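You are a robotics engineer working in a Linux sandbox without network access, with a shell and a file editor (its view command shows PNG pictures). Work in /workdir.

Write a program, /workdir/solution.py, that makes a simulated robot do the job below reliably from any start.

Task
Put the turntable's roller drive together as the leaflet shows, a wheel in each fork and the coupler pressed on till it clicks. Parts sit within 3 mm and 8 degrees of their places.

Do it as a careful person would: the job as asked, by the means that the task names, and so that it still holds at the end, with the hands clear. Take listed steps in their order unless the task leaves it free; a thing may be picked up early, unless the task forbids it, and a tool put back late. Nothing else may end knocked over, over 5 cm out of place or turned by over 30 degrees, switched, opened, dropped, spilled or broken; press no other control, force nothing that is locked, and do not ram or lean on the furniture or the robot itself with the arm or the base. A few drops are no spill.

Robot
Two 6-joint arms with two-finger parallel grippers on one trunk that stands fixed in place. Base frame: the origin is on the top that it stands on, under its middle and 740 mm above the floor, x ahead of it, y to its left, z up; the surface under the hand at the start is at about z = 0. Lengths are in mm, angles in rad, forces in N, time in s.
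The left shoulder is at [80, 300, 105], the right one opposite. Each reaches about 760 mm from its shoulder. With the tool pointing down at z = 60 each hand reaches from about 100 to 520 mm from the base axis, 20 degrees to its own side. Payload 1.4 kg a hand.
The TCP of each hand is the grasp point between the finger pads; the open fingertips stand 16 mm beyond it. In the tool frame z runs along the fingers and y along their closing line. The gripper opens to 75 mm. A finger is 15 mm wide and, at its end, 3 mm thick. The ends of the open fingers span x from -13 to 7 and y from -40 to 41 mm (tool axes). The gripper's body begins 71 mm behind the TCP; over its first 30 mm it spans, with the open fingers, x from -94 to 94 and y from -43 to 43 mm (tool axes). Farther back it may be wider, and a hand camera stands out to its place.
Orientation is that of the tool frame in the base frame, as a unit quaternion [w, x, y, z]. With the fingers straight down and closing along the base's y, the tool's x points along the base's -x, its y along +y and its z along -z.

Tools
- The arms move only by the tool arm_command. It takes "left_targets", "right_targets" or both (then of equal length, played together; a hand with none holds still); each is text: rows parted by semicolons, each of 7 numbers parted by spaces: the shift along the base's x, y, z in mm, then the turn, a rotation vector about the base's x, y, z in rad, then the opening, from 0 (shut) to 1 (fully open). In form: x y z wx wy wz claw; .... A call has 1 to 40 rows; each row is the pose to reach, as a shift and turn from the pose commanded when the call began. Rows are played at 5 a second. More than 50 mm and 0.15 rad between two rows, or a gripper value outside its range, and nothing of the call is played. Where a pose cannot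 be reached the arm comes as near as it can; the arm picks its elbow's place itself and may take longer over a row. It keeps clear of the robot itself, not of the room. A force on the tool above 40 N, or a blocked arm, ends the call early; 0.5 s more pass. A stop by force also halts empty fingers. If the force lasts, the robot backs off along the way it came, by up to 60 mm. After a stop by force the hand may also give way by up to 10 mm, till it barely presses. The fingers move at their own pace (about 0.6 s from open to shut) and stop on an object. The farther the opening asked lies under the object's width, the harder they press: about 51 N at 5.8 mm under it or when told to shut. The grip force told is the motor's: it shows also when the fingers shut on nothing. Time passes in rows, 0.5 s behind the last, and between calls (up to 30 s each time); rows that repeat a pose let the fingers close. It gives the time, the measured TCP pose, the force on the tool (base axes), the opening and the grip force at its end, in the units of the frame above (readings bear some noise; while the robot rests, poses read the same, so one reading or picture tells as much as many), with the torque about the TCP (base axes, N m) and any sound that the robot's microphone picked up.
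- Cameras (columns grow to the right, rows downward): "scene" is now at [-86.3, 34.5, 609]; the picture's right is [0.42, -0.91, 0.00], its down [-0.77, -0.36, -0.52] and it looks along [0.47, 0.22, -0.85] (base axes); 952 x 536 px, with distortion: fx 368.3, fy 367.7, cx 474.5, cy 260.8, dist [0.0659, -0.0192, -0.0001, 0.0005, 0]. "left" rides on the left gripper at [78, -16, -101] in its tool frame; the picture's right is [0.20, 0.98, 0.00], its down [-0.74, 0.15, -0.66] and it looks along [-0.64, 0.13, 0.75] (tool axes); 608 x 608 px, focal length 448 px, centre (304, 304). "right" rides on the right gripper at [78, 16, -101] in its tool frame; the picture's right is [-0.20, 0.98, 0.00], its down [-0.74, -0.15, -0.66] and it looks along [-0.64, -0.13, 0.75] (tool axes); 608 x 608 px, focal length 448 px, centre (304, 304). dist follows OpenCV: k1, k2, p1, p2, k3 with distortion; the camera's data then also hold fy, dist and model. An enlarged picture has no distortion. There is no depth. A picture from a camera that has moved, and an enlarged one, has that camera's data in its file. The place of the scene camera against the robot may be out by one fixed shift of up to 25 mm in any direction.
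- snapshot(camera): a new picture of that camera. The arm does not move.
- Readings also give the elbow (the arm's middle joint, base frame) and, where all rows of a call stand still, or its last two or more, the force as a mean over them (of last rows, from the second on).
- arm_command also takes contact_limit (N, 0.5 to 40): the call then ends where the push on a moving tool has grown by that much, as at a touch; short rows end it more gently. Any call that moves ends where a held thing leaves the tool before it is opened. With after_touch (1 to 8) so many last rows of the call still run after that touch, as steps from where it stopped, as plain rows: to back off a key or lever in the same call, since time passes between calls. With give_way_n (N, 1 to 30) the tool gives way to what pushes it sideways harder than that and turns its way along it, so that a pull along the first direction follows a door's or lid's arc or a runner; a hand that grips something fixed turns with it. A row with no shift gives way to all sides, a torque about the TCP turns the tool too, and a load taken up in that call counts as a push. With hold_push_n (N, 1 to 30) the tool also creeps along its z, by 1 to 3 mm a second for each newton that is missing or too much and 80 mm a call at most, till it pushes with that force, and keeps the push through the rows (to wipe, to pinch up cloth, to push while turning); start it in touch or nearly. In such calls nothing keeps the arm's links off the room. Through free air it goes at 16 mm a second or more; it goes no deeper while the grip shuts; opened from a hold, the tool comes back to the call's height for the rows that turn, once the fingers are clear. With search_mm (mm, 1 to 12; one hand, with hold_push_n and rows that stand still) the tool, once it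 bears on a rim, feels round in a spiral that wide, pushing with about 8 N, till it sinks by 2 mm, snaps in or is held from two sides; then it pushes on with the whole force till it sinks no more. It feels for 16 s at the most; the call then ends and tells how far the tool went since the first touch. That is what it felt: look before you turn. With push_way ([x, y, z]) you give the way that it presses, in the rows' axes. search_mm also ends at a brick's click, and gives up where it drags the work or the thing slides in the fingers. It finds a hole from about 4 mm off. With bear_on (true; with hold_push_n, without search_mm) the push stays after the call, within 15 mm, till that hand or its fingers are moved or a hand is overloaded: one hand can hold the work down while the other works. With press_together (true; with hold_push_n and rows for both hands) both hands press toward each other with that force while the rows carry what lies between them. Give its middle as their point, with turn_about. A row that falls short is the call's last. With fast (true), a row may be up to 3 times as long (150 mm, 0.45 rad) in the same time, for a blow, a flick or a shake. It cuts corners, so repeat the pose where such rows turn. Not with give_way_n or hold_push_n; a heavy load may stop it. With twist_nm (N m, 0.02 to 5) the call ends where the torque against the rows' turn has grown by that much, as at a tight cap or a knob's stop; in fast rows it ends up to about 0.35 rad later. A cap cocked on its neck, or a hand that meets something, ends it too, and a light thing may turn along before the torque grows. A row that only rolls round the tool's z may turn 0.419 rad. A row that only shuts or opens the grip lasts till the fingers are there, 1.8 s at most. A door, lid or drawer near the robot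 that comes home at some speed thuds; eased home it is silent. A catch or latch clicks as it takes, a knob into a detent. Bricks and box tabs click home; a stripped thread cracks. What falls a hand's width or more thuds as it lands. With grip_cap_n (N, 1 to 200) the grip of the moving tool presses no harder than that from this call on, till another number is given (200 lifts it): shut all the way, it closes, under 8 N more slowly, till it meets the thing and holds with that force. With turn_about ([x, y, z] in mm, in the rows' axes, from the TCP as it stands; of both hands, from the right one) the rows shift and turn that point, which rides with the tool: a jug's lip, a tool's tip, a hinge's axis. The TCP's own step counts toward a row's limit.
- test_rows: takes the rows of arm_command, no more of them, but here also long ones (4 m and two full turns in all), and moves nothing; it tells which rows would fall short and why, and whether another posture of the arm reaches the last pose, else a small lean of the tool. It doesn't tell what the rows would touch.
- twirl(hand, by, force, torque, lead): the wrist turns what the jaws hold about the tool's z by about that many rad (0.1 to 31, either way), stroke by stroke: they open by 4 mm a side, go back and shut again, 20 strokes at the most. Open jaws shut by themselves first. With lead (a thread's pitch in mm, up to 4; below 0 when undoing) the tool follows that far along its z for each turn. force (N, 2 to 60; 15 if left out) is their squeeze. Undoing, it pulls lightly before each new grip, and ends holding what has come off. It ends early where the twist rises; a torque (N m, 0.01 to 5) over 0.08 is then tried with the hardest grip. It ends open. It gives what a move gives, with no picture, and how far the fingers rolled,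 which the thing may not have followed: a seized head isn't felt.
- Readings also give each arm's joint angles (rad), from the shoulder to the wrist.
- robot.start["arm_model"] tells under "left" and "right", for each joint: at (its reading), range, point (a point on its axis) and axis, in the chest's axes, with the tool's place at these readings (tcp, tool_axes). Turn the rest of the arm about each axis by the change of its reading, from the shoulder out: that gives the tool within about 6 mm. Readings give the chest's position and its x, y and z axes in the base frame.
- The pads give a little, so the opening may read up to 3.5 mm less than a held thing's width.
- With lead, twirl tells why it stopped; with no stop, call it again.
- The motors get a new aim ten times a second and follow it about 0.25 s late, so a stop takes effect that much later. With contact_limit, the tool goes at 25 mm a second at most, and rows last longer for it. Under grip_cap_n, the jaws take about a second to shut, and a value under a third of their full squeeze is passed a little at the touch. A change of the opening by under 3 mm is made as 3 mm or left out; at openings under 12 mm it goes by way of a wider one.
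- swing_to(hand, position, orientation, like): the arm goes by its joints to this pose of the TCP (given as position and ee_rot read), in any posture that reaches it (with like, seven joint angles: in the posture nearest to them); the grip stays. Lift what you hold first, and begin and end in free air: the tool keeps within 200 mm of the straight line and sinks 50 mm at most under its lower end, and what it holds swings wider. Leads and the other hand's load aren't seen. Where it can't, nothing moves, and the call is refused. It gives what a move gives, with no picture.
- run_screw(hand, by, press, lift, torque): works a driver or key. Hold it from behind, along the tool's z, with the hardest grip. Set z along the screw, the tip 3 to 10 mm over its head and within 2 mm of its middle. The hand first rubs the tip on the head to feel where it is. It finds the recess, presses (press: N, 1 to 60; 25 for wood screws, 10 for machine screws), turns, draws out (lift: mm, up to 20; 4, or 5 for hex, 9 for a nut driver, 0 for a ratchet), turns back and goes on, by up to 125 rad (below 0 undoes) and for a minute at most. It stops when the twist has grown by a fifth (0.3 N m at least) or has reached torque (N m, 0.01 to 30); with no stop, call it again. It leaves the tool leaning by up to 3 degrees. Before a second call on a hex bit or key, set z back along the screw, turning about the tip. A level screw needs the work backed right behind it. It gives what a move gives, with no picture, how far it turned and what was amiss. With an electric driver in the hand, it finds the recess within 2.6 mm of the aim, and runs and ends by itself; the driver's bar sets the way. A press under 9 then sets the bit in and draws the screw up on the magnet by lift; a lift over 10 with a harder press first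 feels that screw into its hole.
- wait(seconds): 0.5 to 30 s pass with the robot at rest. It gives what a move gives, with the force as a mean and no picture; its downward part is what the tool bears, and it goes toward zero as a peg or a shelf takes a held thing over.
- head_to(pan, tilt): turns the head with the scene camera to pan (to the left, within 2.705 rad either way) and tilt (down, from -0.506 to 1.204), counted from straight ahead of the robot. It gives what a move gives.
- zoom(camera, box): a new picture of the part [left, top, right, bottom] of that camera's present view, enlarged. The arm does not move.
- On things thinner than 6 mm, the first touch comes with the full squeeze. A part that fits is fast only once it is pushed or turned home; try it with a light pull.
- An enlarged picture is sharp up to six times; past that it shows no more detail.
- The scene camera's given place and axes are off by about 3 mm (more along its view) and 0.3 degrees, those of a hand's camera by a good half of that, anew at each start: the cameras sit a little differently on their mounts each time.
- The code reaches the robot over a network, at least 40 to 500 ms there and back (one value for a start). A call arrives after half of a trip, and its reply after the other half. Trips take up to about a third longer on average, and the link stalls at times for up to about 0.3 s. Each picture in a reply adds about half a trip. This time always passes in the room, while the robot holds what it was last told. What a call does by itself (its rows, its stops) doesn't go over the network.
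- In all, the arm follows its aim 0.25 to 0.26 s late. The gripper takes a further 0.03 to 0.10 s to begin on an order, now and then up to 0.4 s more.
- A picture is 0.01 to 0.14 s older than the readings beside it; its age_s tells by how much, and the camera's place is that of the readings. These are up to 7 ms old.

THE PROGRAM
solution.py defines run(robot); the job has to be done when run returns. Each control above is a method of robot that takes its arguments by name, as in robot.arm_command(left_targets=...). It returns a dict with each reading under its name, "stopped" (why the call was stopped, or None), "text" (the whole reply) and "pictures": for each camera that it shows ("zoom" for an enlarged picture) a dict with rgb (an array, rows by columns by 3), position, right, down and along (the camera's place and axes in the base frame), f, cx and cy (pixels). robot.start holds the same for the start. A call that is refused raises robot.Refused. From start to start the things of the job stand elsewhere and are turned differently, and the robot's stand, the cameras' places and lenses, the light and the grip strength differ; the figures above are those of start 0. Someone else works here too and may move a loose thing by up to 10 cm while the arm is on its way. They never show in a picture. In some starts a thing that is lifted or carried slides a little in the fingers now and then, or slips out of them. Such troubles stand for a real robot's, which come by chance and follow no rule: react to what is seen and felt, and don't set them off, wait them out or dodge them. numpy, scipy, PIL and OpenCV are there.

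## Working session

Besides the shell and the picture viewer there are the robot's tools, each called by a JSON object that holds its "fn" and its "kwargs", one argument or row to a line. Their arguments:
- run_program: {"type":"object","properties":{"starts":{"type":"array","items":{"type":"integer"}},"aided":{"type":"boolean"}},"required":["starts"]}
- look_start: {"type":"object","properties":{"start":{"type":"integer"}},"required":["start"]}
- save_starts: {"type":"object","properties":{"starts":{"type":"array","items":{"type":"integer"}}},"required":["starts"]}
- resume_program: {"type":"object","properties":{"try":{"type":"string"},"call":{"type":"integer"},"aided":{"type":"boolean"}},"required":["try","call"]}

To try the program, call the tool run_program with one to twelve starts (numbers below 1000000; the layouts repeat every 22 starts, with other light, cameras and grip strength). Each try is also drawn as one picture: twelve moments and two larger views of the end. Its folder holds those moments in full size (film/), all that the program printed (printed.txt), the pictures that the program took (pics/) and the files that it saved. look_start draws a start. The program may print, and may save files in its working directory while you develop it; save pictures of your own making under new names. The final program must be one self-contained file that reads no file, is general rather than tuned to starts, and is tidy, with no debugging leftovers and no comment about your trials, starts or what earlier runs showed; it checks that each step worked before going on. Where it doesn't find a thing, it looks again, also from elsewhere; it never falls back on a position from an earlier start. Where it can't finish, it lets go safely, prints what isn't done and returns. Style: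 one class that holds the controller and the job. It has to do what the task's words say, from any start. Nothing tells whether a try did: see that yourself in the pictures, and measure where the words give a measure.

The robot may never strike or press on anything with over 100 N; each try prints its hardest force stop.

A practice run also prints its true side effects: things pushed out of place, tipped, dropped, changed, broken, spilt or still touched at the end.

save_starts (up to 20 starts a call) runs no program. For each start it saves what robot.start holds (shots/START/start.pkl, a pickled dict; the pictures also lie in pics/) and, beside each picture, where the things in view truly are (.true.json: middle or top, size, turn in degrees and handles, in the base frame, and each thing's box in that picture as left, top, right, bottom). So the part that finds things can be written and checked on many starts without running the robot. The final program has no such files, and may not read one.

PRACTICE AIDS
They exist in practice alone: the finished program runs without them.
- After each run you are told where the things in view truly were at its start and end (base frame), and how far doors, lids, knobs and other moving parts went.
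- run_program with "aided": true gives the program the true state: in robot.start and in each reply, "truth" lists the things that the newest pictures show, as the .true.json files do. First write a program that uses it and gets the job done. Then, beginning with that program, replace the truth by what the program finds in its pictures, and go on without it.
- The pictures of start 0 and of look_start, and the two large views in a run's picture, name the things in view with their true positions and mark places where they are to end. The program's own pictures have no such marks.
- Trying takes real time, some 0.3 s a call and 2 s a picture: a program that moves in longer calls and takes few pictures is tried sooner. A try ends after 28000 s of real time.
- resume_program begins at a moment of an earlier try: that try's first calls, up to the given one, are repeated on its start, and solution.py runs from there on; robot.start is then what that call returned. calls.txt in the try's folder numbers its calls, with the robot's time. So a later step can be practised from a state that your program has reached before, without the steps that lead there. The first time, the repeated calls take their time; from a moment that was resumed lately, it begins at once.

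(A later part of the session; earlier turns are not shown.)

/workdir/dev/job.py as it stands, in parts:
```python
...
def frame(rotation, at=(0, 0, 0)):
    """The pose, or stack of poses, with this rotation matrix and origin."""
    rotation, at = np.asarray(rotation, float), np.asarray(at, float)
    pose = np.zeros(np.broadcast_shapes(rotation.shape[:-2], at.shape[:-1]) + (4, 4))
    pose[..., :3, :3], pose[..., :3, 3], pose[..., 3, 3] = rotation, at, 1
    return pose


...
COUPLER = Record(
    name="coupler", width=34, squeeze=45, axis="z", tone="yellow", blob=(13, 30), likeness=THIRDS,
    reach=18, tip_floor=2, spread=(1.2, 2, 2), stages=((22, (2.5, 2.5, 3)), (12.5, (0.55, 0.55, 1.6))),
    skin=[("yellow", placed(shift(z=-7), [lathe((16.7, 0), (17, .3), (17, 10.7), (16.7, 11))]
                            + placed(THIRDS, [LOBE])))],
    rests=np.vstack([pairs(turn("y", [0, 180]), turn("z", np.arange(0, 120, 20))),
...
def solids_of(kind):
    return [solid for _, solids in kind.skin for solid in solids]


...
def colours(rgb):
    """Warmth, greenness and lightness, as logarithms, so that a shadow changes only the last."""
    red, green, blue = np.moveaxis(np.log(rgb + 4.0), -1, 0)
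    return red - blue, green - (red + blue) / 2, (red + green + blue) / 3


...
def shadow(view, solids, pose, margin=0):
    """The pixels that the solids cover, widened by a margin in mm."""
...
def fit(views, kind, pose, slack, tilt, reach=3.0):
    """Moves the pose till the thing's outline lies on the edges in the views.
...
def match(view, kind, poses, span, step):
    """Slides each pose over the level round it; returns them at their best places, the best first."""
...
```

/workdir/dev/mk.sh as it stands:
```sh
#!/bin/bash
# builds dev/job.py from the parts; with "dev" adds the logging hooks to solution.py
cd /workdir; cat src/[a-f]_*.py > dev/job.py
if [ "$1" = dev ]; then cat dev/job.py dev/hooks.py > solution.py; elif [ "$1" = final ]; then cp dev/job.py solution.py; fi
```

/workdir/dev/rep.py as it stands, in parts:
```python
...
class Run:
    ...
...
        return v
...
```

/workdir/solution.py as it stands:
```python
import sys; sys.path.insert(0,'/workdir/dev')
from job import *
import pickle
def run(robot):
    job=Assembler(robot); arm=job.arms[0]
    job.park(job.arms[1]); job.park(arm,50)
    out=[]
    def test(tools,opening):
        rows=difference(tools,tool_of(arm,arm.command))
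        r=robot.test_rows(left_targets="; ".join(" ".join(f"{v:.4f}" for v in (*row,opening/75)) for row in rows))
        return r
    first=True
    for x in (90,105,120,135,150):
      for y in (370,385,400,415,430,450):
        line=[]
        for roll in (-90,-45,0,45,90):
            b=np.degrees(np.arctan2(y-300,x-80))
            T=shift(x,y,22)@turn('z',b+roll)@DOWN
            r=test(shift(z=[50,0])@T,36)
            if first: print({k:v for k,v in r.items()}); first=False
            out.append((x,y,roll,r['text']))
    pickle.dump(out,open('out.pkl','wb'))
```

```bash
cd /workdir; cat dev/rep.py dev/ed.py dev/sum.sh dev/lg.sh dev/cat.py dev/env; ls runs | tail -20; dev/sum.sh 018
```

```text
import sys,glob,json,pickle,os; sys.path.insert(0,'/workdir/dev')
from job import *
import job as J
np.set_printoptions(precision=2,suppress=True,linewidth=200)
def pics(run):
    calls=[l.split() for l in open(f'/workdir/runs/{run}/calls.txt')]
    n=[int(c[0]) for c in calls if c[3] in('snapshot','zoom')]
    fs=sorted((f for f in glob.glob(f'/workdir/runs/{run}/pics/*.png') if not os.path.basename(f).startswith('000')),key=lambda f:int(os.path.basename(f).split('_')[0]))
    assert len(n)==len(fs),(len(n),len(fs)); return dict(zip(n,fs))
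def pic(f):
    p=json.load(open(f[:-4]+'.json')); p['rgb']=cv2.imread(f)[...,::-1].copy(); return p
def pz(T): return '%s h%.1f t%s' % (T[:3, 3], heading(T), np.degrees(T[:2, 2]))
class Run:
    def __init__(s,run): s.P=pics(run); s.C=pickle.load(open(f'/workdir/runs/{run}/cams.pkl','rb')); s.run=run
    def side(s,c):
        b=os.path.basename(s.P[c])
        if 'zoom' in b: return s.side(max(k for k in s.P if k<c and 'zoom' not in s.P[k]))
        return [k for k in('left','right','scene') if k in b][0]
    def view(s,c):
        C=s.C[c]; v=make_view(pic(s.P[c]),C['camera'],C['white']); side=s.side(c)
        if side!='scene':
            tool,w,_=C['arms'][side]; v=without(v,[block((-40,40),(19,40),(50,))],v.camera,0); v=without(v,fingers(w),tool)
        return v
def show(v,kind=None,pose=None,tag=''):
    im=np.ascontiguousarray(np.clip((v.rgb[...,::-1]/255.)**.7*290,0,255).astype('uint8')); im[v.hidden>0]=im[v.hidden>0]*.8+(40,0,0)
    if kind is not None:
        for tone,pts,_ in outline(v,kind,pose,3):
            for u in project(v,carry(pose,pts)): cv2.circle(im,tuple(np.int32(u*16)),10,(0,255,0),-1,cv2.LINE_AA,4)
    cv2.putText(im,tag,(5,20),0,.6,(0,255,255),2); return im
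def sub(f,a,b):
    f={'a':'src/a_geometry.py','b':'src/b_vision.py','c':'src/c_arms.py','d':'src/d_control.py','e':'src/e_seeing.py','f':'src/f_job.py','h':'dev/hooks.py'}.get(f,f)
    f='/workdir/'+f; s=open(f).read(); assert s.count(a)==1,(f,a,s.count(a)); open(f,'w').write(s.replace(a,b))
def cut(f,a,b,new):
    """replace from the start of a up to (not including) b"""
    f={'a':'src/a_geometry.py','b':'src/b_vision.py','c':'src/c_arms.py','d':'src/d_control.py','e':'src/e_seeing.py','f':'src/f_job.py','h':'dev/hooks.py'}.get(f,f)
    f='/workdir/'+f; s=open(f).read(); assert s.count(a)==1,(f,a,s.count(a)); i=s.index(a); j=s.index(b,i+len(a)) if b else len(s); open(f,'w').write(s[:i]+new+s[j:])
#!/bin/bash
# sum.sh NNN : short summary of each try of that run
for d in /workdir/runs/$1_*; do echo "== $(basename $d)"; grep -E "TROUBLE|REFUSED|REPLY|SINKS.*False|PRESSED False|Error|END|set_down|pick right.*XXX" $d/log.txt | grep -v "heard: snap" | cut -c1-170; echo "   seated: $(grep -c SEATED $d/log.txt) looks: $(grep -c look_at $d/log.txt) eases: $(grep -c ' ease ' $d/log.txt) last: $(grep TRUTH $d/log.txt | tail -1 | cut -c1-200)"; done
#!/bin/bash
# lg.sh RUN from to [grep -v pattern]
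awk -v a=$2 -v b=$3 '{n=substr($1,2)+0; if (n>=a && n<=b) print}' /workdir/runs/$1/log.txt | grep -Ev "${4:-TRUTH}" | sed 's/  */ /g; s/\[ /[/g; s/ \]/]/g' | cut -c1-160
import sys,cv2,numpy as np,glob
# usage: cat.py RUN cols name...   (names are overlay prefixes); writes dev/a.png
run,cols=sys.argv[1],int(sys.argv[2]); ims=[]
for n in sys.argv[3:]:
    for f in sorted(glob.glob(f'/workdir/runs/{run}/ov/{n.zfill(4) if n.isdigit() else n}*')):
        im=cv2.imread(f); im=cv2.resize(im,(int(im.shape[1]*608/im.shape[0]),608))
        ims+= [im[:,:608],im[:,608:]] if im.shape[1]==1216 else [im[:,(im.shape[1]-608)//2:][:,:608]]
while len(ims)%cols: ims.append(ims[0]*0)
cv2.imwrite('/workdir/dev/a.png',np.vstack([np.hstack(ims[i:i+cols]) for i in range(0,len(ims),cols)]))
009_start3
010_start3
011_start1
012_start1
012_start3
013_start1
013_start3
014_start1
015_start1
015_start3
016_start1
016_start3
017_start3
018_start0
018_start1
018_start10
018_start2
018_start3
018_start6
019_start1
== 018_start0
[198 273s] !! TROUBLE in pick the coupler is no longer where it was seen
[219 321s] !! TROUBLE in pick the coupler is no longer where it was seen
[240 370s] !! TROUBLE in pick the coupler is no longer where it was seen
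[261 419s] !! TROUBLE in pick the coupler is no longer where it was seen
[282 467s] !! TROUBLE in pick the coupler is no longer where it was seen
[303 514s] !! TROUBLE in pick the coupler is no longer where it was seen
[303 514s] END real 457 s, cpu 50
   seated: 4 looks: 7 eases: 21 last: [302 514s]    TRUTH pli[242, 268, 30]91/0 gui[234, 253, 42]148/0 whe[322, 264, 45]178/4 whe[200, 199, 45]-121/18 cou[-15, 126, 9]73/0
== 018_start1
[183 304s]    REPLY arm_command None ["left hand out of reach, approached as far as the arm can: row 2 (row 2: the arm would meet the robot's body; short by 4.0 mm and 0.
[184 306s]    REPLY arm_command None ["left hand out of reach, approached as far as the arm can: row 6 (row 6: the arm would meet the robot's body; short by 3.0 mm and 0.
[186 308s]    REPLY arm_command None ["left hand out of reach, approached as far as the arm can: row 1 (row 1: the arm would meet the robot's body; short by 6.0 mm and 0.
[189 314s]    REPLY arm_command None ["left hand out of reach, approached as far as the arm can: row 1 (row 1: the arm would meet the robot's body; short by 3.0 mm and 0.
[199 336s]    REPLY arm_command None ["left hand out of reach, approached as far as the arm can: row 8 (row 8: the arm would meet the robot's body; short by 3.0 mm and 0.
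[202 341s]    REPLY arm_command None ["left hand out of reach, approached as far as the arm can: row 8 (row 8: the arm would meet the robot's body; short by 3.0 mm and 0.
[212 363s] !! TROUBLE in descend the hand does not come to its mark
[278 520s] !! TROUBLE in descend the hand does not come to its mark
[317 612s] !! TROUBLE in descend the hand does not come to its mark
[356 705s] !! TROUBLE in descend the hand does not come to its mark
[395 797s] !! TROUBLE in descend the hand does not come to its mark
[434 889s] !! TROUBLE in descend the hand does not come to its mark
[434 889s] END real 683 s, cpu 42
   seated: 3 looks: 4 eases: 79 last: [402 806s]    TRUTH pli[323, 360, 30]-80/0 gui[312, 373, 42]40/0 whe[403, 374, 45]-170/5 whe[123, 394, 11]-124/0 whe[272, 421, 45]-50/0 cou[394, 78, 9]179/0
== 018_start10
[76 129s] !! TROUBLE in look_at the right arm has no clear posture for its next step
[132 229s] set_down right
[161 304s] !! TROUBLE in pick the hand does not come over the wheel
[254 477s] !! TROUBLE in pick the coupler is no longer where it was seen
[268 500s] !! TROUBLE in descend the coupler is no longer where it was seen
[289 534s] set_down right
[358 687s] END real 622 s, cpu 52
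   seated: 7 looks: 3 eases: 30 last: [356 679s]    TRUTH pli[302, -223, 30]140/0 gui[313, -210, 42]-39/0 whe[224, -209, 45]-9/0 whe[353, -160, 45]-130/0 whe[330, -297, 45]110/0 cou[302, -223, 60]-161/0
== 018_start2
[28 53s]    REPLY arm_command None ['right hand out of reach, approached as far as the arm can: row 1 (row 1: the arm would meet the other arm; short by 9.0 mm and 0.017 
[29 59s]    REPLY arm_command None ['right hand out of reach, approached as far as the arm can: row 23 (row 23: the arm would meet the other arm; short by 5.0 mm and 0.03
[31 60s]    REPLY arm_command None ['right hand out of reach, approached as far as the arm can: row 1 (row 1: the arm would meet the other arm; short by 5.0 mm and 0.017 
[46 106s]    REPLY arm_command None ['right hand out of reach, approached as far as the arm can: row 3 (row 3: the arm would meet the other arm; short by 3.0 mm and 0.0 r
[65 168s] !! TROUBLE in descend the hand does not come to its mark
[66 170s]    REPLY arm_command None ['right hand out of reach, approached as far as the arm can: row 2 (row 2: joint 4 at its end (1 is at the shoulder); short by 10.0 mm
[103 244s] !! TROUBLE in descend the hand does not come to its mark
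[141 317s] !! TROUBLE in descend the hand does not come to its mark
[179 394s] !! TROUBLE in descend the hand does not come to its mark
[217 470s] !! TROUBLE in descend the hand does not come to its mark
[255 544s] !! TROUBLE in descend the hand does not come to its mark
[255 544s] END real 346 s, cpu 31
   seated: 0 looks: 1 eases: 60 last: [223 476s]    TRUTH pli[265, -218, 30]73/0 gui[221, 85, 8]-140/0 whe[362, -496, 11]-20/0 whe[317, -509, 11]63/0 whe[94, -538, 11]124/0 cou[95, -428, 9]-171/0
== 018_start3
[28 25s] !! TROUBLE in look_at the left arm has no clear posture for its next step
[179 237s] SINKS 0 False 3.5
[195 254s] SINKS 8.5 False 11.9
[261 353s] END real 372 s, cpu 36
   seated: 7 looks: 4 eases: 29 last: [259 346s]    TRUTH pli[315, 259, 30]-98/0 gui[307, 273, 42]30/0 whe[275, 189, 45]60/19 whe[395, 260, 45]0/4 whe[274, 328, 45]-59/0 cou[315, 259, 60]-98/0
== 018_start6
[268 386s] END real 398 s, cpu 34
   seated: 7 looks: 3 eases: 28 last: [266 380s]    TRUTH pli[286, -120, 30]-46/0 gui[289, -137, 42]-171/0 whe[348, -70, 45]-141/24 whe[212, -93, 45]159/6 whe[299, -199, 45]99/1 cou[286, -120, 60]-166/0
```

```bash
cd /workdir && . dev/env && dev/mk.sh dev && dev/lg.sh 018_start0 178 200 'follow' ; dev/lg.sh 018_start10 236 270 'follow'; ls runs/018_start0/ov | grep coup | head -20
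```

```text
[178 239s] fit wheel 0.97 [205.06 193.4 94.82] h60.0 t[-1.58 0.51] moved [0.01 0.01 0.03] [-0.78 -1.44 0.02]
[178 239s] held [0.2 0.05 9.28] [0.07 0. -179.94] skew 0.1
[178 239s] fit roller guide 0.72 [248.98 257.57 46.93] h0.1 t[0.07 0.1] moved [-0.21 -0.03 0.] [0. 0. 0.24]
[178 239s] AIM [2.4 -6.13 49.73] [0.4 -0.22 -0.12]
[180 241s] TRUTH pli[242, 268, 30]91/0 gui[234, 253, 42]152/0 whe[322, 271, 45]-178/0 whe[200, 336, 45]122/0 whe[205, 197, 72]-118/8 cou[-15, 126, 9]73/0
[180 241s] fit plinth 0.93 [249.15 257.18 33.02] h-0.8 t[0.23 0.12] moved [-0.51 0.13 -0.91] [-0.02 0.17 0.07]
[180 241s] bias [0.17 0.61 -0.41 -0.77 -1.15 0.06] plinth [249.69 257.42 33.79] h-0.8 t[0.06 0.07]
[181 241s] fit wheel 0.94 [210.1 188.13 70.98] h60.0 t[0.34 -0.21] moved [0.01 0.08 0.09] [0.11 0.29 -0.17]
[181 241s] held [0.28 0.02 9.18] [0.15 0. -179.76] skew 0.3
[181 241s] fit roller guide 0.69 [249.05 257.94 46.79] h0.1 t[0.06 0.07] moved [0.05 -0.01 -0.] [-0. -0. -0.09]
[181 241s] AIM [0.02 1.02 26.06] [0.13 0.02 -0.16]
[183 246s] ease l err [-0.06 0.91 0.76] dq [-1. 2. -4. 1. 1. 4.] trim [-0. -0. 1. 1. 1. 1.] F [0.8, 0.3, 0.9]
[184 246s] TRUTH pli[242, 268, 30]91/0 gui[234, 253, 42]152/0 whe[322, 271, 45]-178/0 whe[200, 336, 45]122/0 whe[205, 197, 62]-117/8 cou[-15, 126, 9]73/0
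[184 246s] fit plinth 0.93 [250.03 257.05 34.39] h-0.8 t[-0.09 0.22] moved [0.34 -0.37 0.59] [-0.15 -0.15 -0.01]
[184 246s] bias [0.12 0.66 -0.33 -0.74 -1.12 0.07] plinth [249.69 257.8 34.07] h-0.8 t[-0. 0.08]
[185 246s] fit wheel 0.79 [209.67 188.98 61.71] h59.3 t[-0.85 -1.88] moved [-0.08 0.22 -0.04] [1.85 -0.85 -1.07]
[185 246s] held [0.43 -0.16 9.22] [-3.02 -0.03 -178.67] skew 2.3
[185 246s] fit roller guide 0.53 [250.58 261.02 47.06] h0.1 t[-0. 0.08] moved [1.54 2.71 -0.] [-0. -0. -0.03]
[185 246s] fit roller guide 0.63 [249.07 258.35 47.07] h0.1 t[-0. 0.08] moved [0.03 0.03 -0.] [0. -0. -3.04]
[185 246s] AIM [-0.32 0.4 16.56] [1.86 -1. -0.78]
[186 252s] ease l err [0.23 -0.64 -0.] dq [3. -0. 1. 2. 3. 1.] trim [-0. -1. 3. 0. 1. -1.] F [-0.3, 1.2, -0.5]
[186 252s] SINKS 8.5 True 8.5
[187 258s] ease l err [0.21 -0.23 1.95] dq [2. -4. -5. 8. 3. 1.] trim [-0. -1. 3. 0. 1. -1.] F [-0.6, -0.3, 2.6]
[187 258s] SINKS 0 True 1.9
[187 258s] release left
[188 259s] grip left 32 -> 32.0 0.1
[189 260s] check wheel 2
[190 260s] TRUTH pli[242, 268, 30]91/0 gui[234, 253, 42]148/0 whe[322, 264, 45]178/4 whe[205, 338, 45]118/11 whe[200, 199, 45]-121/18 cou[-15, 126, 9]73/0
[190 260s] fit plinth 0.94 [249.19 258.84 34.19] h-0.8 t[0.15 -0.11] moved [-0.51 1.04 0.13] [0.19 0.15 -0.07]
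[190 260s] bias [0.16 0.63 -0.31 -0.83 -1.13 -0.] plinth [249.56 258.37 34.1] h-1.0 t[0.08 -0.04]
[190 260s] fit roller guide 0.60 [249.42 258.33 47.1] h-4.0 t[0.08 -0.04] moved [0.47 -0.57 -0.] [-0.01 0. -3.98]
[190 260s] fit roller guide 0.60 [249.42 258.33 47.1] h-4.0 t[0.08 -0.04] moved [0.47 -0.57 -0.] [0. -0. 2.02]
[191 260s] fit wheel 0.63 [204.33 191.52 44.37] h-123.9 t[2.27 -1.49] moved [-0.35 -0.54 -0.75] [1.45 2.19 0.15]
[191 260s] SEATED wheel 2 guide h-3.1
[191 260s] withdraw
[191 260s] fetch coupler 
[191 260s] find coupler
[191 260s] park right 0
[193 262s] TRUTH pli[242, 268, 30]91/0 gui[234, 253, 42]148/0 whe[205, 338, 45]118/11 whe[200, 199, 45]-121/18 cou[-15, 126, 9]73/0
[194 262s] fit coupler 0.86 [-13.21 125.97 -0.4] h97.7 t[-5.38 -7.92] moved [0.79 0.97 -7.4] [8.08 -5.22 -2.65]
[194 262s] fit coupler 0.88 [-13.17 126.08 -0.31] h-3.6 t[-6.37 -10.64] moved [0.83 1.08 -7.31] [10.89 -6.13 -3.]
[194 262s] plan left cost 24.4 lean 13 q [2.19 -0.08 2.14 1.31 1.55 -1.53]
[194 262s] plan right cost inf lean 45 q [-2.55 -1.37 2.7 1.37 1.46 -2.03]
[194 262s] pick left coupler 
[195 265s] grip left 48 -> 47.9 0.0
[195 265s] plan left cost 24.4 lean 13 q [2.19 -0.08 2.14 1.31 1.55 -1.53]
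[197 273s] TRUTH pli[242, 268, 30]91/0 gui[234, 253, 42]148/0 whe[205, 338, 45]118/11 whe[200, 199, 45]-121/18 cou[-15, 126, 9]73/0
[198 273s] fit coupler 0.34 [-23.48 120.36 5.86] h70.9 t[2.43 5.47] moved [-0.48 -0.14 -1.14] [-5.23 2.95 10.83]
[198 273s] fit coupler 0.34 [-23.46 120.35 5.97] h75.3 t[0.45 5.13] moved [-0.46 -0.15 -1.03] [-5.15 0.24 -4.66]
[198 273s] !! TROUBLE in pick the coupler is no longer where it was seen
[198 273s] withdraw
[199 275s] fetch coupler 
[199 275s] find coupler
[200 275s] TRUTH pli[242, 268, 30]91/0 gui[234, 253, 42]148/0 whe[205, 338, 45]118/11 whe[200, 199, 45]-121/18 cou[-15, 126, 9]73/0
[236 444s] ease r err [0. -0.28 -0.11] dq [-0. -0. 1. -0. 0. -1.] trim [0. -3. -0. 0. 0. -1.] F [-0.1, 0.0, -0.1]
[236 444s] SINKS 8.5 True 8.4
[237 450s] ease r err [-0.76 -0.26 0.82] dq [-2. -2. -2. 3. 0. -1.] trim [0. -3. -0. 0. 0. -1.] F [1.4, 0.5, 0.6]
[237 450s] SINKS 0 True 0.9
[237 450s] release right
[238 451s] grip right 32 -> 31.6 0.1
[239 453s] check wheel 2
[240 453s] TRUTH pli[302, -223, 30]140/0 gui[313, -210, 42]-39/0 whe[224, -209, 45]-9/1 whe[353, -160, 45]-130/0 whe[330, -297, 45]110/0
[240 453s] fit plinth 0.93 [311.9 -231.32 34.41] h48.7 t[0.11 0.04] moved [-0.95 0.27 0.45] [-0.04 0.09 0.02]
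[240 453s] bias [-1.61 0.06 -0.38 -1.52 0.49 0.85] plinth [312.28 -231.23 34.13] h48.7 t[0.08 0.03]
[240 453s] fit roller guide 0.50 [312.38 -230.72 47.13] h49.0 t[0.08 0.03] moved [-0.42 0.3 0.] [-0. -0. -0.07]
[240 453s] fit roller guide 0.51 [312.4 -230.73 47.13] h48.9 t[0.08 0.03] moved [-0.4 0.29 0.] [0. 0. 2.91]
[241 453s] fit wheel 0.61 [338.39 -306.67 44.32] h-71.5 t[-8.37 -0.83] moved [0.05 -0.31 -0.81] [0.88 -8.48 -0.32]
[241 453s] SEATED wheel 2 guide h0.3
[241 453s] withdraw
[241 453s] fetch coupler 
[241 453s] find coupler
[241 453s] park left 0
[243 456s] TRUTH pli[302, -223, 30]140/0 gui[313, -210, 42]-39/0 whe[224, -209, 45]-9/1 whe[353, -160, 45]-130/0 whe[330, -297, 45]110/0 cou[648, -404, 9]73/0
[244 456s] fit coupler 0.85 [664.67 -409.34 0.84] h73.9 t[-2.07 1.84] moved [8.17 -3.34 -6.16] [-1.73 -2.16 -6.1]
[244 456s] fit coupler 0.86 [664.99 -409.48 0.59] h73.3 t[-2.02 2.13] moved [6.99 -3.48 -6.41] [-2.35 -1.77 13.36]
[244 456s] plan left cost inf lean 44 q [0.95 1.19 0.56 1.26 2.07 2.03]
[244 456s] plan right cost 207.6 lean 39 q [-0.24 1.07 0.52 0.97 1.22 -0.56]
[244 456s] pick right coupler 
[245 460s] grip right 48 -> 47.6 0.0
[245 460s] plan right cost 207.6 lean 39 q [-0.24 1.07 0.52 0.97 1.22 -0.56]
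[247 466s] TRUTH pli[302, -223, 30]140/0 gui[313, -210, 42]-39/0 whe[224, -209, 45]-9/1 whe[353, -160, 45]-130/0 whe[330, -297, 45]110/0 cou[648, -404, 9]73/0
[248 466s] fit coupler 0.67 [654.52 -423.8 8.02] h72.4 t[-2.61 -0.38] moved [-1.98 0.2 1.02] [0.56 -2.58 -7.66]
[248 466s] fit coupler 0.67 [654.52 -423.8 8.02] h72.2 t[-2.63 -0.27] moved [-1.98 0.2 1.02] [-0.01 -2.65 12.15]
[248 466s] fit coupler 0.70 [654.63 -423.82 7.93] h72.5 t[-2.72 -0.25] moved [-1.87 0.18 0.93] [0.9 -2.61 -27.52]
[248 466s] plan right cost 148.7 lean 33 q [-0.22 0.98 0.68 0.9 1.52 -0.06]
[248 466s] plan right cost 148.7 lean 33 q [-0.22 0.98 0.68 0.9 1.52 -0.06]
[250 472s] TRUTH pli[302, -223, 30]140/0 gui[313, -210, 42]-39/0 whe[224, -209, 45]-9/1 whe[353, -160, 45]-130/0 whe[330, -297, 45]110/0 cou[648, -404, 9]73/0
[251 472s] fit coupler 0.64 [654.87 -421.44 9.3] h71.5 t[-2.44 0.95] moved [-3.13 1.06 2.3] [-0.77 -2.51 -8.45]
[251 472s] fit coupler 0.68 [654.9 -421.45 9.28] h71.6 t[-2.43 0.95] moved [-3.1 1.05 2.28] [-0.33 -2.61 -28.4]
[251 472s] plan right cost 151.3 lean 32 q [-0.19 1.36 0.06 1.29 1.64 0.11]
[251 472s] plan right cost 151.3 lean 32 q [-0.19 1.36 0.06 1.29 1.64 0.11]
[253 477s] TRUTH pli[302, -223, 30]140/0 gui[313, -210, 42]-39/0 whe[224, -209, 45]-9/1 whe[353, -160, 45]-130/0 whe[330, -297, 45]110/0 cou[648, -404, 9]73/0
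[254 477s] fit coupler 0.58 [653.51 -421.84 6.97] h71.5 t[-0.98 0.79] moved [0.01 0.66 -0.03] [-0.72 -1.03 -8.45]
[254 477s] !! TROUBLE in pick the coupler is no longer where it was seen
[254 477s] withdraw
[255 481s] fetch coupler 
[255 481s] find coupler
[256 481s] TRUTH pli[302, -223, 30]140/0 gui[313, -210, 42]-39/0 whe[224, -209, 45]-9/1 whe[353, -160, 45]-130/0 whe[330, -297, 45]110/0 cou[648, -404, 9]73/0
[257 481s] fit coupler 0.72 [650.35 -422.53 5.91] h71.5 t[-2.14 1.05] moved [1.35 -0.03 -1.09] [-0.89 -2.21 -8.51]
[257 481s] plan left cost inf lean 45 q [0.97 1.19 0.56 1.26 2.07 2.03]
[257 481s] plan right cost 146.7 lean 32 q [-0.19 1.33 0.06 1.28 1.65 0.11]
[257 481s] pick right coupler 
[258 484s] grip right 48 -> 47.6 0.1
[258 484s] plan right cost 146.7 lean 32 q [-0.19 1.33 0.06 1.28 1.65 0.11]
[260 487s] TRUTH pli[302, -223, 30]140/0 gui[313, -210, 42]-39/0 whe[224, -209, 45]-9/1 whe[353, -160, 45]-130/0 whe[330, -297, 45]110/0 cou[648, -404, 9]73/0
[261 487s] fit coupler 0.70 [653.89 -421.98 7.38] h71.6 t[-1.99 1.27] moved [0.39 0.52 0.38] [-1.12 -2.08 -8.41]
[261 487s] fit coupler 0.71 [653.91 -421.98 7.38] h71.5 t[-1.99 1.29] moved [-1.09 -0.98 0.38] [-1.49 -1.85 11.53]
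[261 487s] fit coupler 0.71 [653.91 -421.98 7.37] h71.5 t[-1.98 1.31] moved [-1.09 0.52 0.37] [-1.82 -1.57 31.48]
[261 487s] plan right cost 204.8 lean 40 q [-0.16 0.94 0.78 0.75 1.79 0.27]
[261 487s] plan right cost 204.8 lean 40 q [-0.16 0.94 0.78 0.75 1.79 0.27]
[263 492s] TRUTH pli[302, -223, 30]140/0 gui[313, -210, 42]-39/0 whe[224, -209, 45]-9/1 whe[353, -160, 45]-130/0 whe[330, -297, 45]110/0 cou[648, -404, 9]73/0
[264 492s] fit coupler 0.70 [654.71 -422.2 9.57] h70.9 t[-2.35 1.42] moved [-3.29 1.8 2.57] [-1.64 -2.2 10.9]
[264 492s] plan right cost 205.2 lean 40 q [-0.16 0.94 0.78 0.75 1.8 0.27]
[264 492s] descend right 
[265 492s] fit coupler 0.69 [654.1 -421.94 8.36] h70.9 t[-2.2 1.28] moved [0. -0.03 -0.02] [0.05 -0.01 0.07]
[265 492s] AIM [-27.08 -1.9 33.97] [0.21 0.98 0.53]
[267 500s] ease r err [1.31 -0.52 -0.6] dq [-0. 2. 0. 2. 1. 1.] trim [0. -3. -0. 0. 0. -1.] F [0.3, -0.2, 0.8]
[268 500s] fit coupler 0.58 [652.94 -421.91 5.89] h70.8 t[-0.85 0.63] moved [-0.83 -0.15 -2.02] [0.6 1.28 -0.1]
[268 500s] !! TROUBLE in descend the coupler is no longer where it was seen
[268 500s] withdraw
[269 503s] fetch coupler 
[269 503s] find coupler
[270 503s] TRUTH pli[302, -223, 30]140/0 gui[313, -210, 42]-39/0 whe[224, -209, 45]-9/1 whe[353, -160, 45]-130/0 whe[330, -297, 45]110/0 cou[648, -404, 9]73/0
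0194_coupler.jpg
0198_coupler.jpg
0201_coupler.jpg
0206_coupler.jpg
0214_coupler.jpg
0219_coupler.jpg
0222_coupler.jpg
0227_coupler.jpg
0235_coupler.jpg
0240_coupler.jpg
0243_coupler.jpg
0248_coupler.jpg
0256_coupler.jpg
0261_coupler.jpg
0264_coupler.jpg
0269_coupler.jpg
0277_coupler.jpg
0282_coupler.jpg
0285_coupler.jpg
0290_coupler.jpg
```

```bash
cd /workdir && . dev/env && cat > dev/t_col.py <<'E'
from rep import *
ims=[]
for run,c in (('018_start0',198),('018_start0',219),('018_start10',254),('018_start10',268)):
    R=Run(run); v=R.view(c)
    raw=np.clip(v.rgb[...,::-1],0,255).astype('uint8')
    warm,green,light=colours(v.rgb); w=R.C[c]['white']
    t=v.tones['yellow']
    def g(a,lo,hi): return cv2.applyColorMap(np.uint8(np.clip((a-lo)/(hi-lo),0,1)*255),cv2.COLORMAP_JET)
    ims.append(np.hstack([cv2.resize(x,(400,400)) for x in (raw,g(warm-w[0],-1,1.5),g(green-w[1],-.3,.5),g(t,-.3,1.3))]))
    print(run,c,w)
cv2.imwrite('dev/a.png',np.vstack(ims))
E
python dev/t_col.py
```

```text
018_start0 198 (np.float64(0.22126814759612218), np.float64(0.018234839890695742))
018_start0 219 (np.float64(0.22126814759612218), np.float64(0.018234839890695742))
018_start10 254 (np.float64(0.21201620729862597), np.float64(0.017164557641139666))
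018_start10 268 (np.float64(0.21201620729862597), np.float64(0.017164557641139666))
```

View /workdir/dev/a.png

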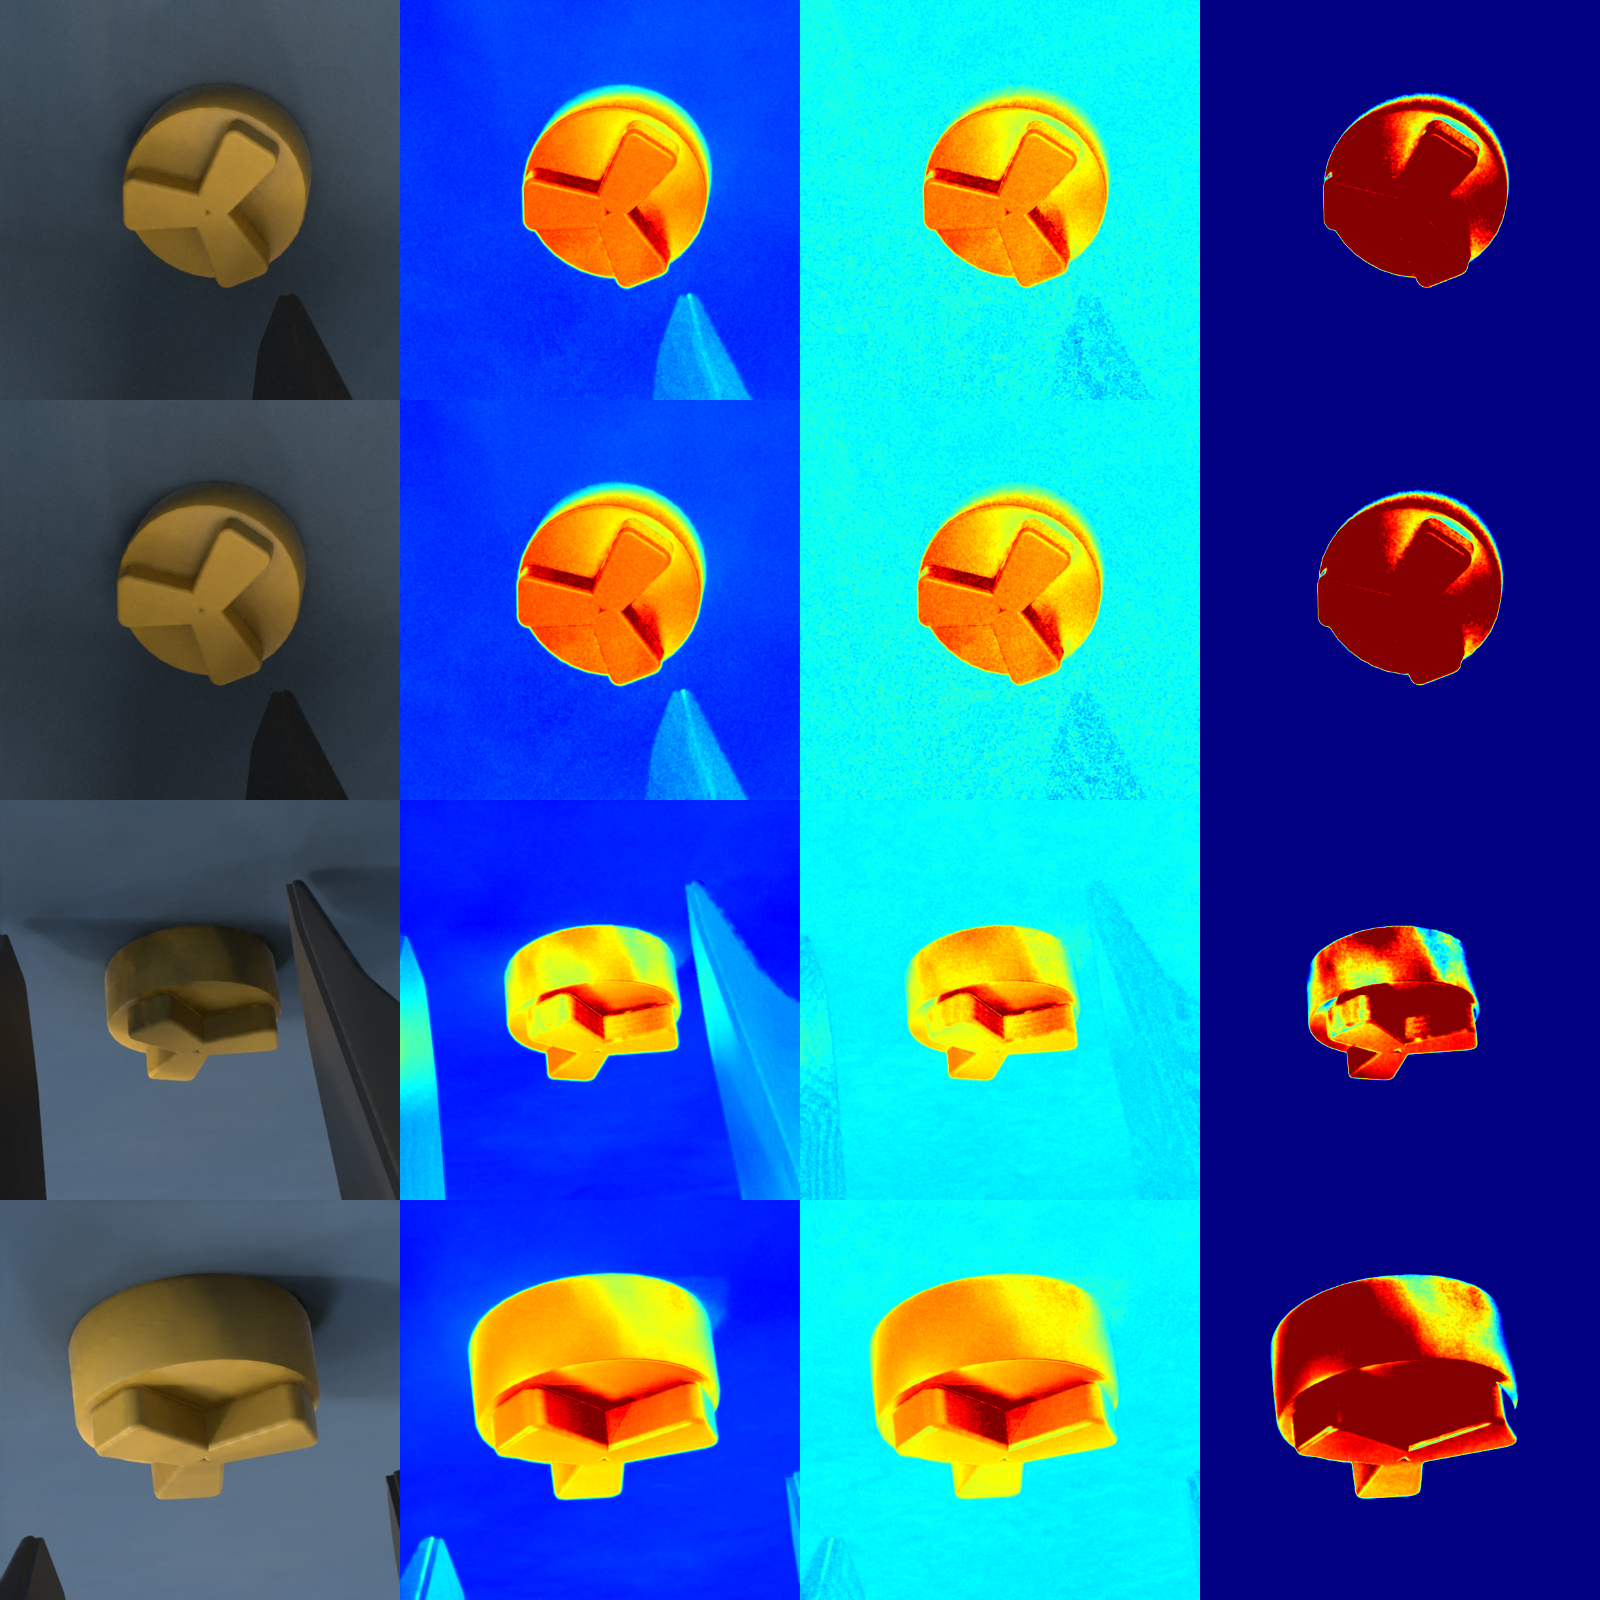

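```bash
cd /workdir && . dev/env && cat runs/019_start1/printed.txt | cut -c1-420 | head -40; cat > dev/t_cou.py <<'E'
from rep import *
import re
def logged(run,name):
    out={}
    for l in open(f'runs/{run}/log.txt'):
        m=re.match(r'\[(\d+) \d+s\]\s+fit '+name+r' ([\d.]+) \[(.*?)\] h(\S+) t\[(.*?)\]',l)
        if m:
            p=np.array(m[3].split(),float); t=np.radians(np.array(m[5].split(),float)); z=np.r_[t,np.sqrt(max(0,1-t@t))]; h=np.radians(float(m[4]))
            x=np.array([np.cos(h),np.sin(h),0]); x[2]=-(x@z)/max(z[2],1e-3); x/=norm(x)
            out[int(m[1])]=(float(m[2]),frame(np.c_[x,np.cross(z,x),z],p))
    return out
if __name__=='__main__':
  for run in ('018_start0','018_start10','018_start3','018_start6'):
    R=Run(run)
    for c,(s,pose) in list(logged(run,'coupler').items())[:14]:
        v=R.view(c); warm,green,light=colours(v.rgb); w=R.C[c]['white']; warm=cv2.GaussianBlur(warm,(0,0),.7)-float(w[0]); green=green-float(w[1])
        res=[]
        for t in (v.tones['yellow'],np.clip((warm+2*green)/0.6,-1.2,2.4),np.clip((warm+green)/0.5,-1.4,2.2)):
            v.tones['yellow']=t; p,sup=fit([v],COUPLER,pose,3,2); res.append('%.2f %s'%(sup,(p-pose)[:3,3]))
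        print(run[4:],c,R.side(c),s,'|',' | '.join(res))
E
python dev/t_cou.py
```

```text
{'stopped': None, 'text': "left hand would fall short: row 1, 2 (row 1: the arm would meet the robot's body; short by 35.0 mm and 0.279 rad; no clear posture reaches the last pose from here)", 'left hand would fall short': "row 1, 2 (row 1: the arm would meet the robot's body; short by 35.0 mm and 0.279 rad; no clear posture reaches the last pose from here)", 'truth': [{'name': 'turntable plinth', 'centre': [323.0, 3
start0 194 scene 0.88 | 0.89 [ 0.27  0.47 -2.  ] | 0.80 [-0.25 -0.39  1.62] | 0.85 [-0.32 -0.4   1.42]
start0 198 left 0.34 | 0.32 [ 0.02 -0.03 -0.02] | 0.79 [ 3.11 -1.95  5.16] | 0.83 [ 3.13 -1.97  5.21]
start0 201 left 0.42 | 0.42 [-0.   -0.02 -0.09] | 0.41 [ 0.52 -0.3   1.12] | 0.55 [ 2.17 -1.2   4.12]
start0 206 scene 0.5 | 0.47 [ 0.26  0.4  -1.47] | 0.44 [-1.94 -3.83 11.44] | 0.47 [-2.01 -4.03 11.83]
start0 214 scene 0.88 | 0.91 [ 0.55  0.95 -3.3 ] | 0.90 [-0.34 -0.48  2.09] | 0.85 [-0.48 -0.76  3.44]
start0 219 left 0.48 | 0.30 [-0.16  0.03 -1.46] | 0.67 [ 1.06 -0.58 -0.04] | 0.70 [ 1.1  -0.61  0.05]
start0 222 left 0.42 | 0.37 [ 0.01 -0.   -0.03] | 0.39 [ 0.8 -0.4  1.7] | 0.38 [ 0.85 -0.51  1.75]
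start0 227 scene 0.52 | 0.49 [ 0.1   0.18 -0.61] | 0.52 [-1.7  -3.38  9.8 ] | 0.55 [-1.71 -3.47 10.01]
start0 235 scene 0.88 | 0.84 [ 0.05  0.11 -0.4 ] | 0.80 [-0.23 -0.34  1.4 ] | 0.85 [-0.33 -0.55  1.93]
start0 240 left 0.42 | 0.32 [-0.61  0.17 -2.95] | 0.59 [ 1.04 -0.52 -0.34] | 0.65 [ 1.06 -0.53 -0.18]
start0 243 left 0.49 | 0.49 [-0.06  0.03 -0.27] | 0.40 [ 0.32 -0.17  0.59] | 0.57 [ 1.66 -0.86  2.81]
start0 248 scene 0.49 | 0.47 [ 0.25  1.3  -1.9 ] | 0.46 [-0.05  0.45 -0.79] | 0.52 [ 0.    0.46 -0.94]
start0 256 scene 0.86 | 0.94 [ 0.43  0.67 -2.63] | 0.91 [-0.27 -0.2   1.21] | 0.85 [-0.15 -0.15  0.52]
start0 261 left 0.44 | 0.38 [-0.49 -0.06 -3.6 ] | 0.34 [ 1.98 -1.09  0.16] | 0.40 [ 2.24 -1.22  0.55]
start10 244 scene 0.86 | 0.86 [ 0.95 -0.52 -0.77] | 0.90 [-1.06  0.59  0.83] | 0.92 [-1.21  0.67  0.94]
start10 248 right 0.7 | 0.67 [-0.11  0.02  0.08] | 0.81 [-0.5   0.01  0.37] | 0.83 [-0.54  0.01  0.4 ]
start10 251 right 0.68 | 0.64 [-0.04  0.01  0.03] | 0.86 [-0.36  0.12  0.23] | 0.86 [-0.37  0.12  0.24]
start10 254 right 0.58 | 0.57 [ 0.    0.   -0.01] | 0.76 [ 0.13 -0.11 -0.01] | 0.74 [ 0.04 -0.06  0.03]
start10 257 right 0.72 | 0.72 [ 0.01 -0.01 -0.  ] | 0.81 [-0.22  0.1   0.17] | 0.82 [-0.31  0.14  0.24]
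start10 261 right 0.71 | 0.71 [-0.   -0.    0.01] | 0.79 [-0.15  0.07  0.09] | 0.79 [-0.23  0.12  0.14]
start10 264 right 0.7 | 0.70 [-0.01  0.    0.  ] | 0.83 [-0.28  0.24  0.23] | 0.83 [-0.28  0.25  0.24]
start10 265 right 0.69 | 0.69 [ 0.01 -0.   -0.01] | 0.83 [-0.26  0.23  0.22] | 0.84 [-0.28  0.26  0.24]
start10 268 right 0.58 | 0.58 [-0.04  0.04 -0.01] | 0.72 [-0.19  0.17  0.11] | 0.73 [-0.21  0.2   0.12]
start10 271 right 0.65 | 0.66 [ 0.01 -0.01 -0.01] | 0.77 [-0.54  0.47  0.47] | 0.77 [-0.58  0.51  0.51]
start10 275 right 0.66 | 0.65 [ 0.02 -0.01 -0.02] | 0.79 [-0.22  0.08  0.18] | 0.79 [-0.25  0.1   0.2 ]
start10 278 right 0.71 | 0.71 [0.01 0.   0.  ] | 0.87 [-0.29  0.12  0.19] | 0.88 [-0.32  0.13  0.21]
start10 279 right 0.66 | 0.66 [ 0.01 -0.   -0.01] | 0.86 [-0.25  0.1   0.16] | 0.85 [-0.27  0.1   0.18]
start10 281 right 0.7 | 0.70 [-0. -0.  0.] | 0.81 [ 0.29 -0.16 -0.11] | 0.81 [ 0.3  -0.16 -0.12]
start3 210 scene 0.89 | 0.89 [ 0.04  0.   -0.08] | 0.93 [-1.05  0.19  1.51] | 0.93 [-1.08  0.2   1.58]
start3 214 left 0.72 | 0.72 [0.   0.01 0.  ] | 0.94 [-0.26 -0.07  0.48] | 0.94 [-0.26 -0.08  0.49]
start3 215 left 0.7 | 0.70 [ 0.01  0.01 -0.01] | 0.93 [-0.2  -0.06  0.4 ] | 0.93 [-0.2  -0.06  0.4 ]
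start3 217 left 0.72 | 0.72 [-0.02 -0.02  0.04] | 0.93 [-0.25 -0.1   0.48] | 0.93 [-0.25 -0.11  0.49]
start3 220 left 0.72 | 0.72 [ 0.  0. -0.] | 0.90 [-0.26 -0.1   0.44] | 0.89 [-0.27 -0.11  0.45]
start3 222 left 0.74 | 0.74 [ 0.  0. -0.] | 0.88 [-0.32 -0.11  0.5 ] | 0.88 [-0.32 -0.12  0.51]
start3 225 left 0.87 | 0.85 [ 0.01 -0.   -0.01] | 0.89 [-0.19 -0.08  0.34] | 0.90 [-0.19 -0.08  0.34]
start3 228 left 0.82 | 0.80 [ 0.04  0.01 -0.07] | 0.81 [-0.06 -0.01  0.11] | 0.78 [-0.06 -0.01  0.1 ]
start3 231 left 0.82 | 0.83 [ 0.    0.01 -0.01] | 0.84 [ 0.01  0.01 -0.02] | 0.80 [ 0.03  0.04 -0.08]
start3 235 left 0.75 | 0.76 [-0.01 -0.01  0.03] | 0.77 [-0.01  0.01  0.01] | 0.68 [ 0.03  0.02 -0.07]
start3 238 left 0.72 | 0.72 [ 0.02  0.02 -0.05] | 0.76 [-0.04  0.01  0.05] | 0.69 [-0.02  0.03  0.  ]
start6 202 scene 0.31 | 0.24 [ 2.2  -0.88  1.64] | 0.22 [ 2.37 -0.91  1.75] | 0.27 [ 1.8  -0.72  0.71]
start6 205 scene 0.33 | 0.31 [-0.01  0.02  0.05] | 0.33 [-0.01  0.01 -0.02] | 0.34 [-0.65  0.32  1.08]
start6 208 scene 0.29 | 0.16 [ 0.16 -0.11  2.11] | 0.20 [ 1.32 -0.74  1.94] | 0.14 [-0.57  1.07  2.52]
start6 213 right 0.78 | 0.77 [ 0.    0.01 -0.02] | 0.88 [-0.05 -0.21  0.45] | 0.89 [-0.05 -0.22  0.48]
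start6 217 right 0.72 | 0.70 [ 0.    0.01 -0.02] | 0.89 [-0.08 -0.14  0.31] | 0.89 [-0.09 -0.15  0.32]
start6 218 right 0.78 | 0.78 [-0.   -0.01  0.  ] | 0.92 [-0.06 -0.1   0.23] | 0.93 [-0.06 -0.1   0.23]
start6 220 right 0.76 | 0.76 [-0.  0. -0.] | 0.90 [-0.12 -0.14  0.32] | 0.91 [-0.12 -0.14  0.33]
start6 222 right 0.8 | 0.79 [-0.    0.01  0.  ] | 0.90 [-0.09 -0.11  0.26] | 0.90 [-0.09 -0.11  0.26]
start6 225 right 0.78 | 0.78 [ 0.    0.   -0.01] | 0.92 [-0.09 -0.14  0.25] | 0.92 [-0.1  -0.15  0.26]
start6 228 right 0.93 | 0.92 [ 0.   -0.    0.01] | 0.94 [-0.01 -0.06  0.09] | 0.94 [-0.01 -0.06  0.1 ]
start6 231 right 0.8 | 0.80 [-0.   -0.   -0.01] | 0.78 [ 0.   -0.01 -0.01] | 0.76 [-0.   -0.01 -0.01]
start6 234 right 0.86 | 0.86 [ 0.  0. -0.] | 0.86 [-0.  0. -0.] | 0.86 [-0.  0.  0.]
start6 238 right 0.8 | 0.81 [-0.   -0.    0.01] | 0.80 [ 0.   -0.01 -0.01] | 0.81 [-0.02 -0.01  0.03]
start6 241 right 0.83 | 0.81 [-0.01  0.    0.02] | 0.81 [ 0.01 -0.01 -0.01] | 0.79 [-0.   -0.01 -0.  ]
```

```bash
cd /workdir && . dev/env && cat > dev/t_c2.py <<'E'
from t_cou import *
for run in ('018_start0','018_start10','018_start3','018_start6','018_start1','018_start2'):
    R=Run(run)
    for name,kind in (('roller guide',GUIDE),('coupler',COUPLER)):
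        out=[]
        L=[(c,p) for c,(s,p) in logged(run,name).items() if s>.6]
        for c,pose in L[:3]+L[-2:]:
            v=R.view(c); warm,green,light=colours(v.rgb); w=R.C[c]['white']; y=warm-w[0]+2*(green-w[1])
            m=(shadow(v,solids_of(kind)[:1],pose)>0)&(v.hidden==0)
            if m.sum(): out.append('%s %s'%(R.side(c)[0],np.percentile(y[m],[10,50,90])))
        print(run,name,*out)
E
python dev/t_c2.py
```

```text
018_start0 roller guide l [-0.48  0.41  0.59] l [-0.49  0.46  0.7 ] l [-0.5   0.45  0.7 ]
018_start0 coupler s [0.85 1.05 1.43] s [0.87 1.12 1.49] s [0.87 1.12 1.48] s [0.87 1.12 1.48] s [0.83 1.12 1.48]
018_start10 roller guide s [-0.24  0.51  0.67] r [-0.48  0.47  0.61] r [-0.49  0.5   0.63] r [0.59 1.   1.32]
018_start10 coupler s [0.88 1.42 1.77] r [1.21 1.48 1.71] r [1.01 1.44 1.78] r [1.28 1.66 1.95] r [1.26 1.64 1.93]
018_start3 roller guide l [0.22 0.57 0.72] l [-0.48  0.51  0.72] l [-0.47  0.48  0.68] l [0.3  1.45 1.88]
018_start3 coupler s [1.27 1.69 1.83] l [1.17 1.64 1.82] l [1.17 1.66 1.84] l [1.19 1.76 2.04] l [1.17 1.76 2.03]
018_start6 roller guide s [-0.21  0.6   0.76] r [-0.29  0.6   0.74] r [-0.28  0.58  0.72] r [0.3  1.27 1.99] r [0.52 0.86 1.36]
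018_start6 coupler r [1.32 1.68 1.84] r [1.31 1.68 1.84] r [1.3  1.68 1.84] r [1.23 1.69 2.16] r [1.26 1.71 2.21]
018_start1 roller guide l [-0.22  0.6   0.71] l [-0.36  0.58  0.71] l [-0.36  0.61  0.72] l [0.41 0.72 0.76] l [0.01 0.49 0.67]
018_start1 coupler
018_start2 roller guide s [-0.51  0.39  0.57] r [-0.49  0.47  0.7 ] r [-0.49  0.49  0.74] r [-0.49  0.49  0.77] r [-0.5   0.5   0.77]
018_start2 coupler
```

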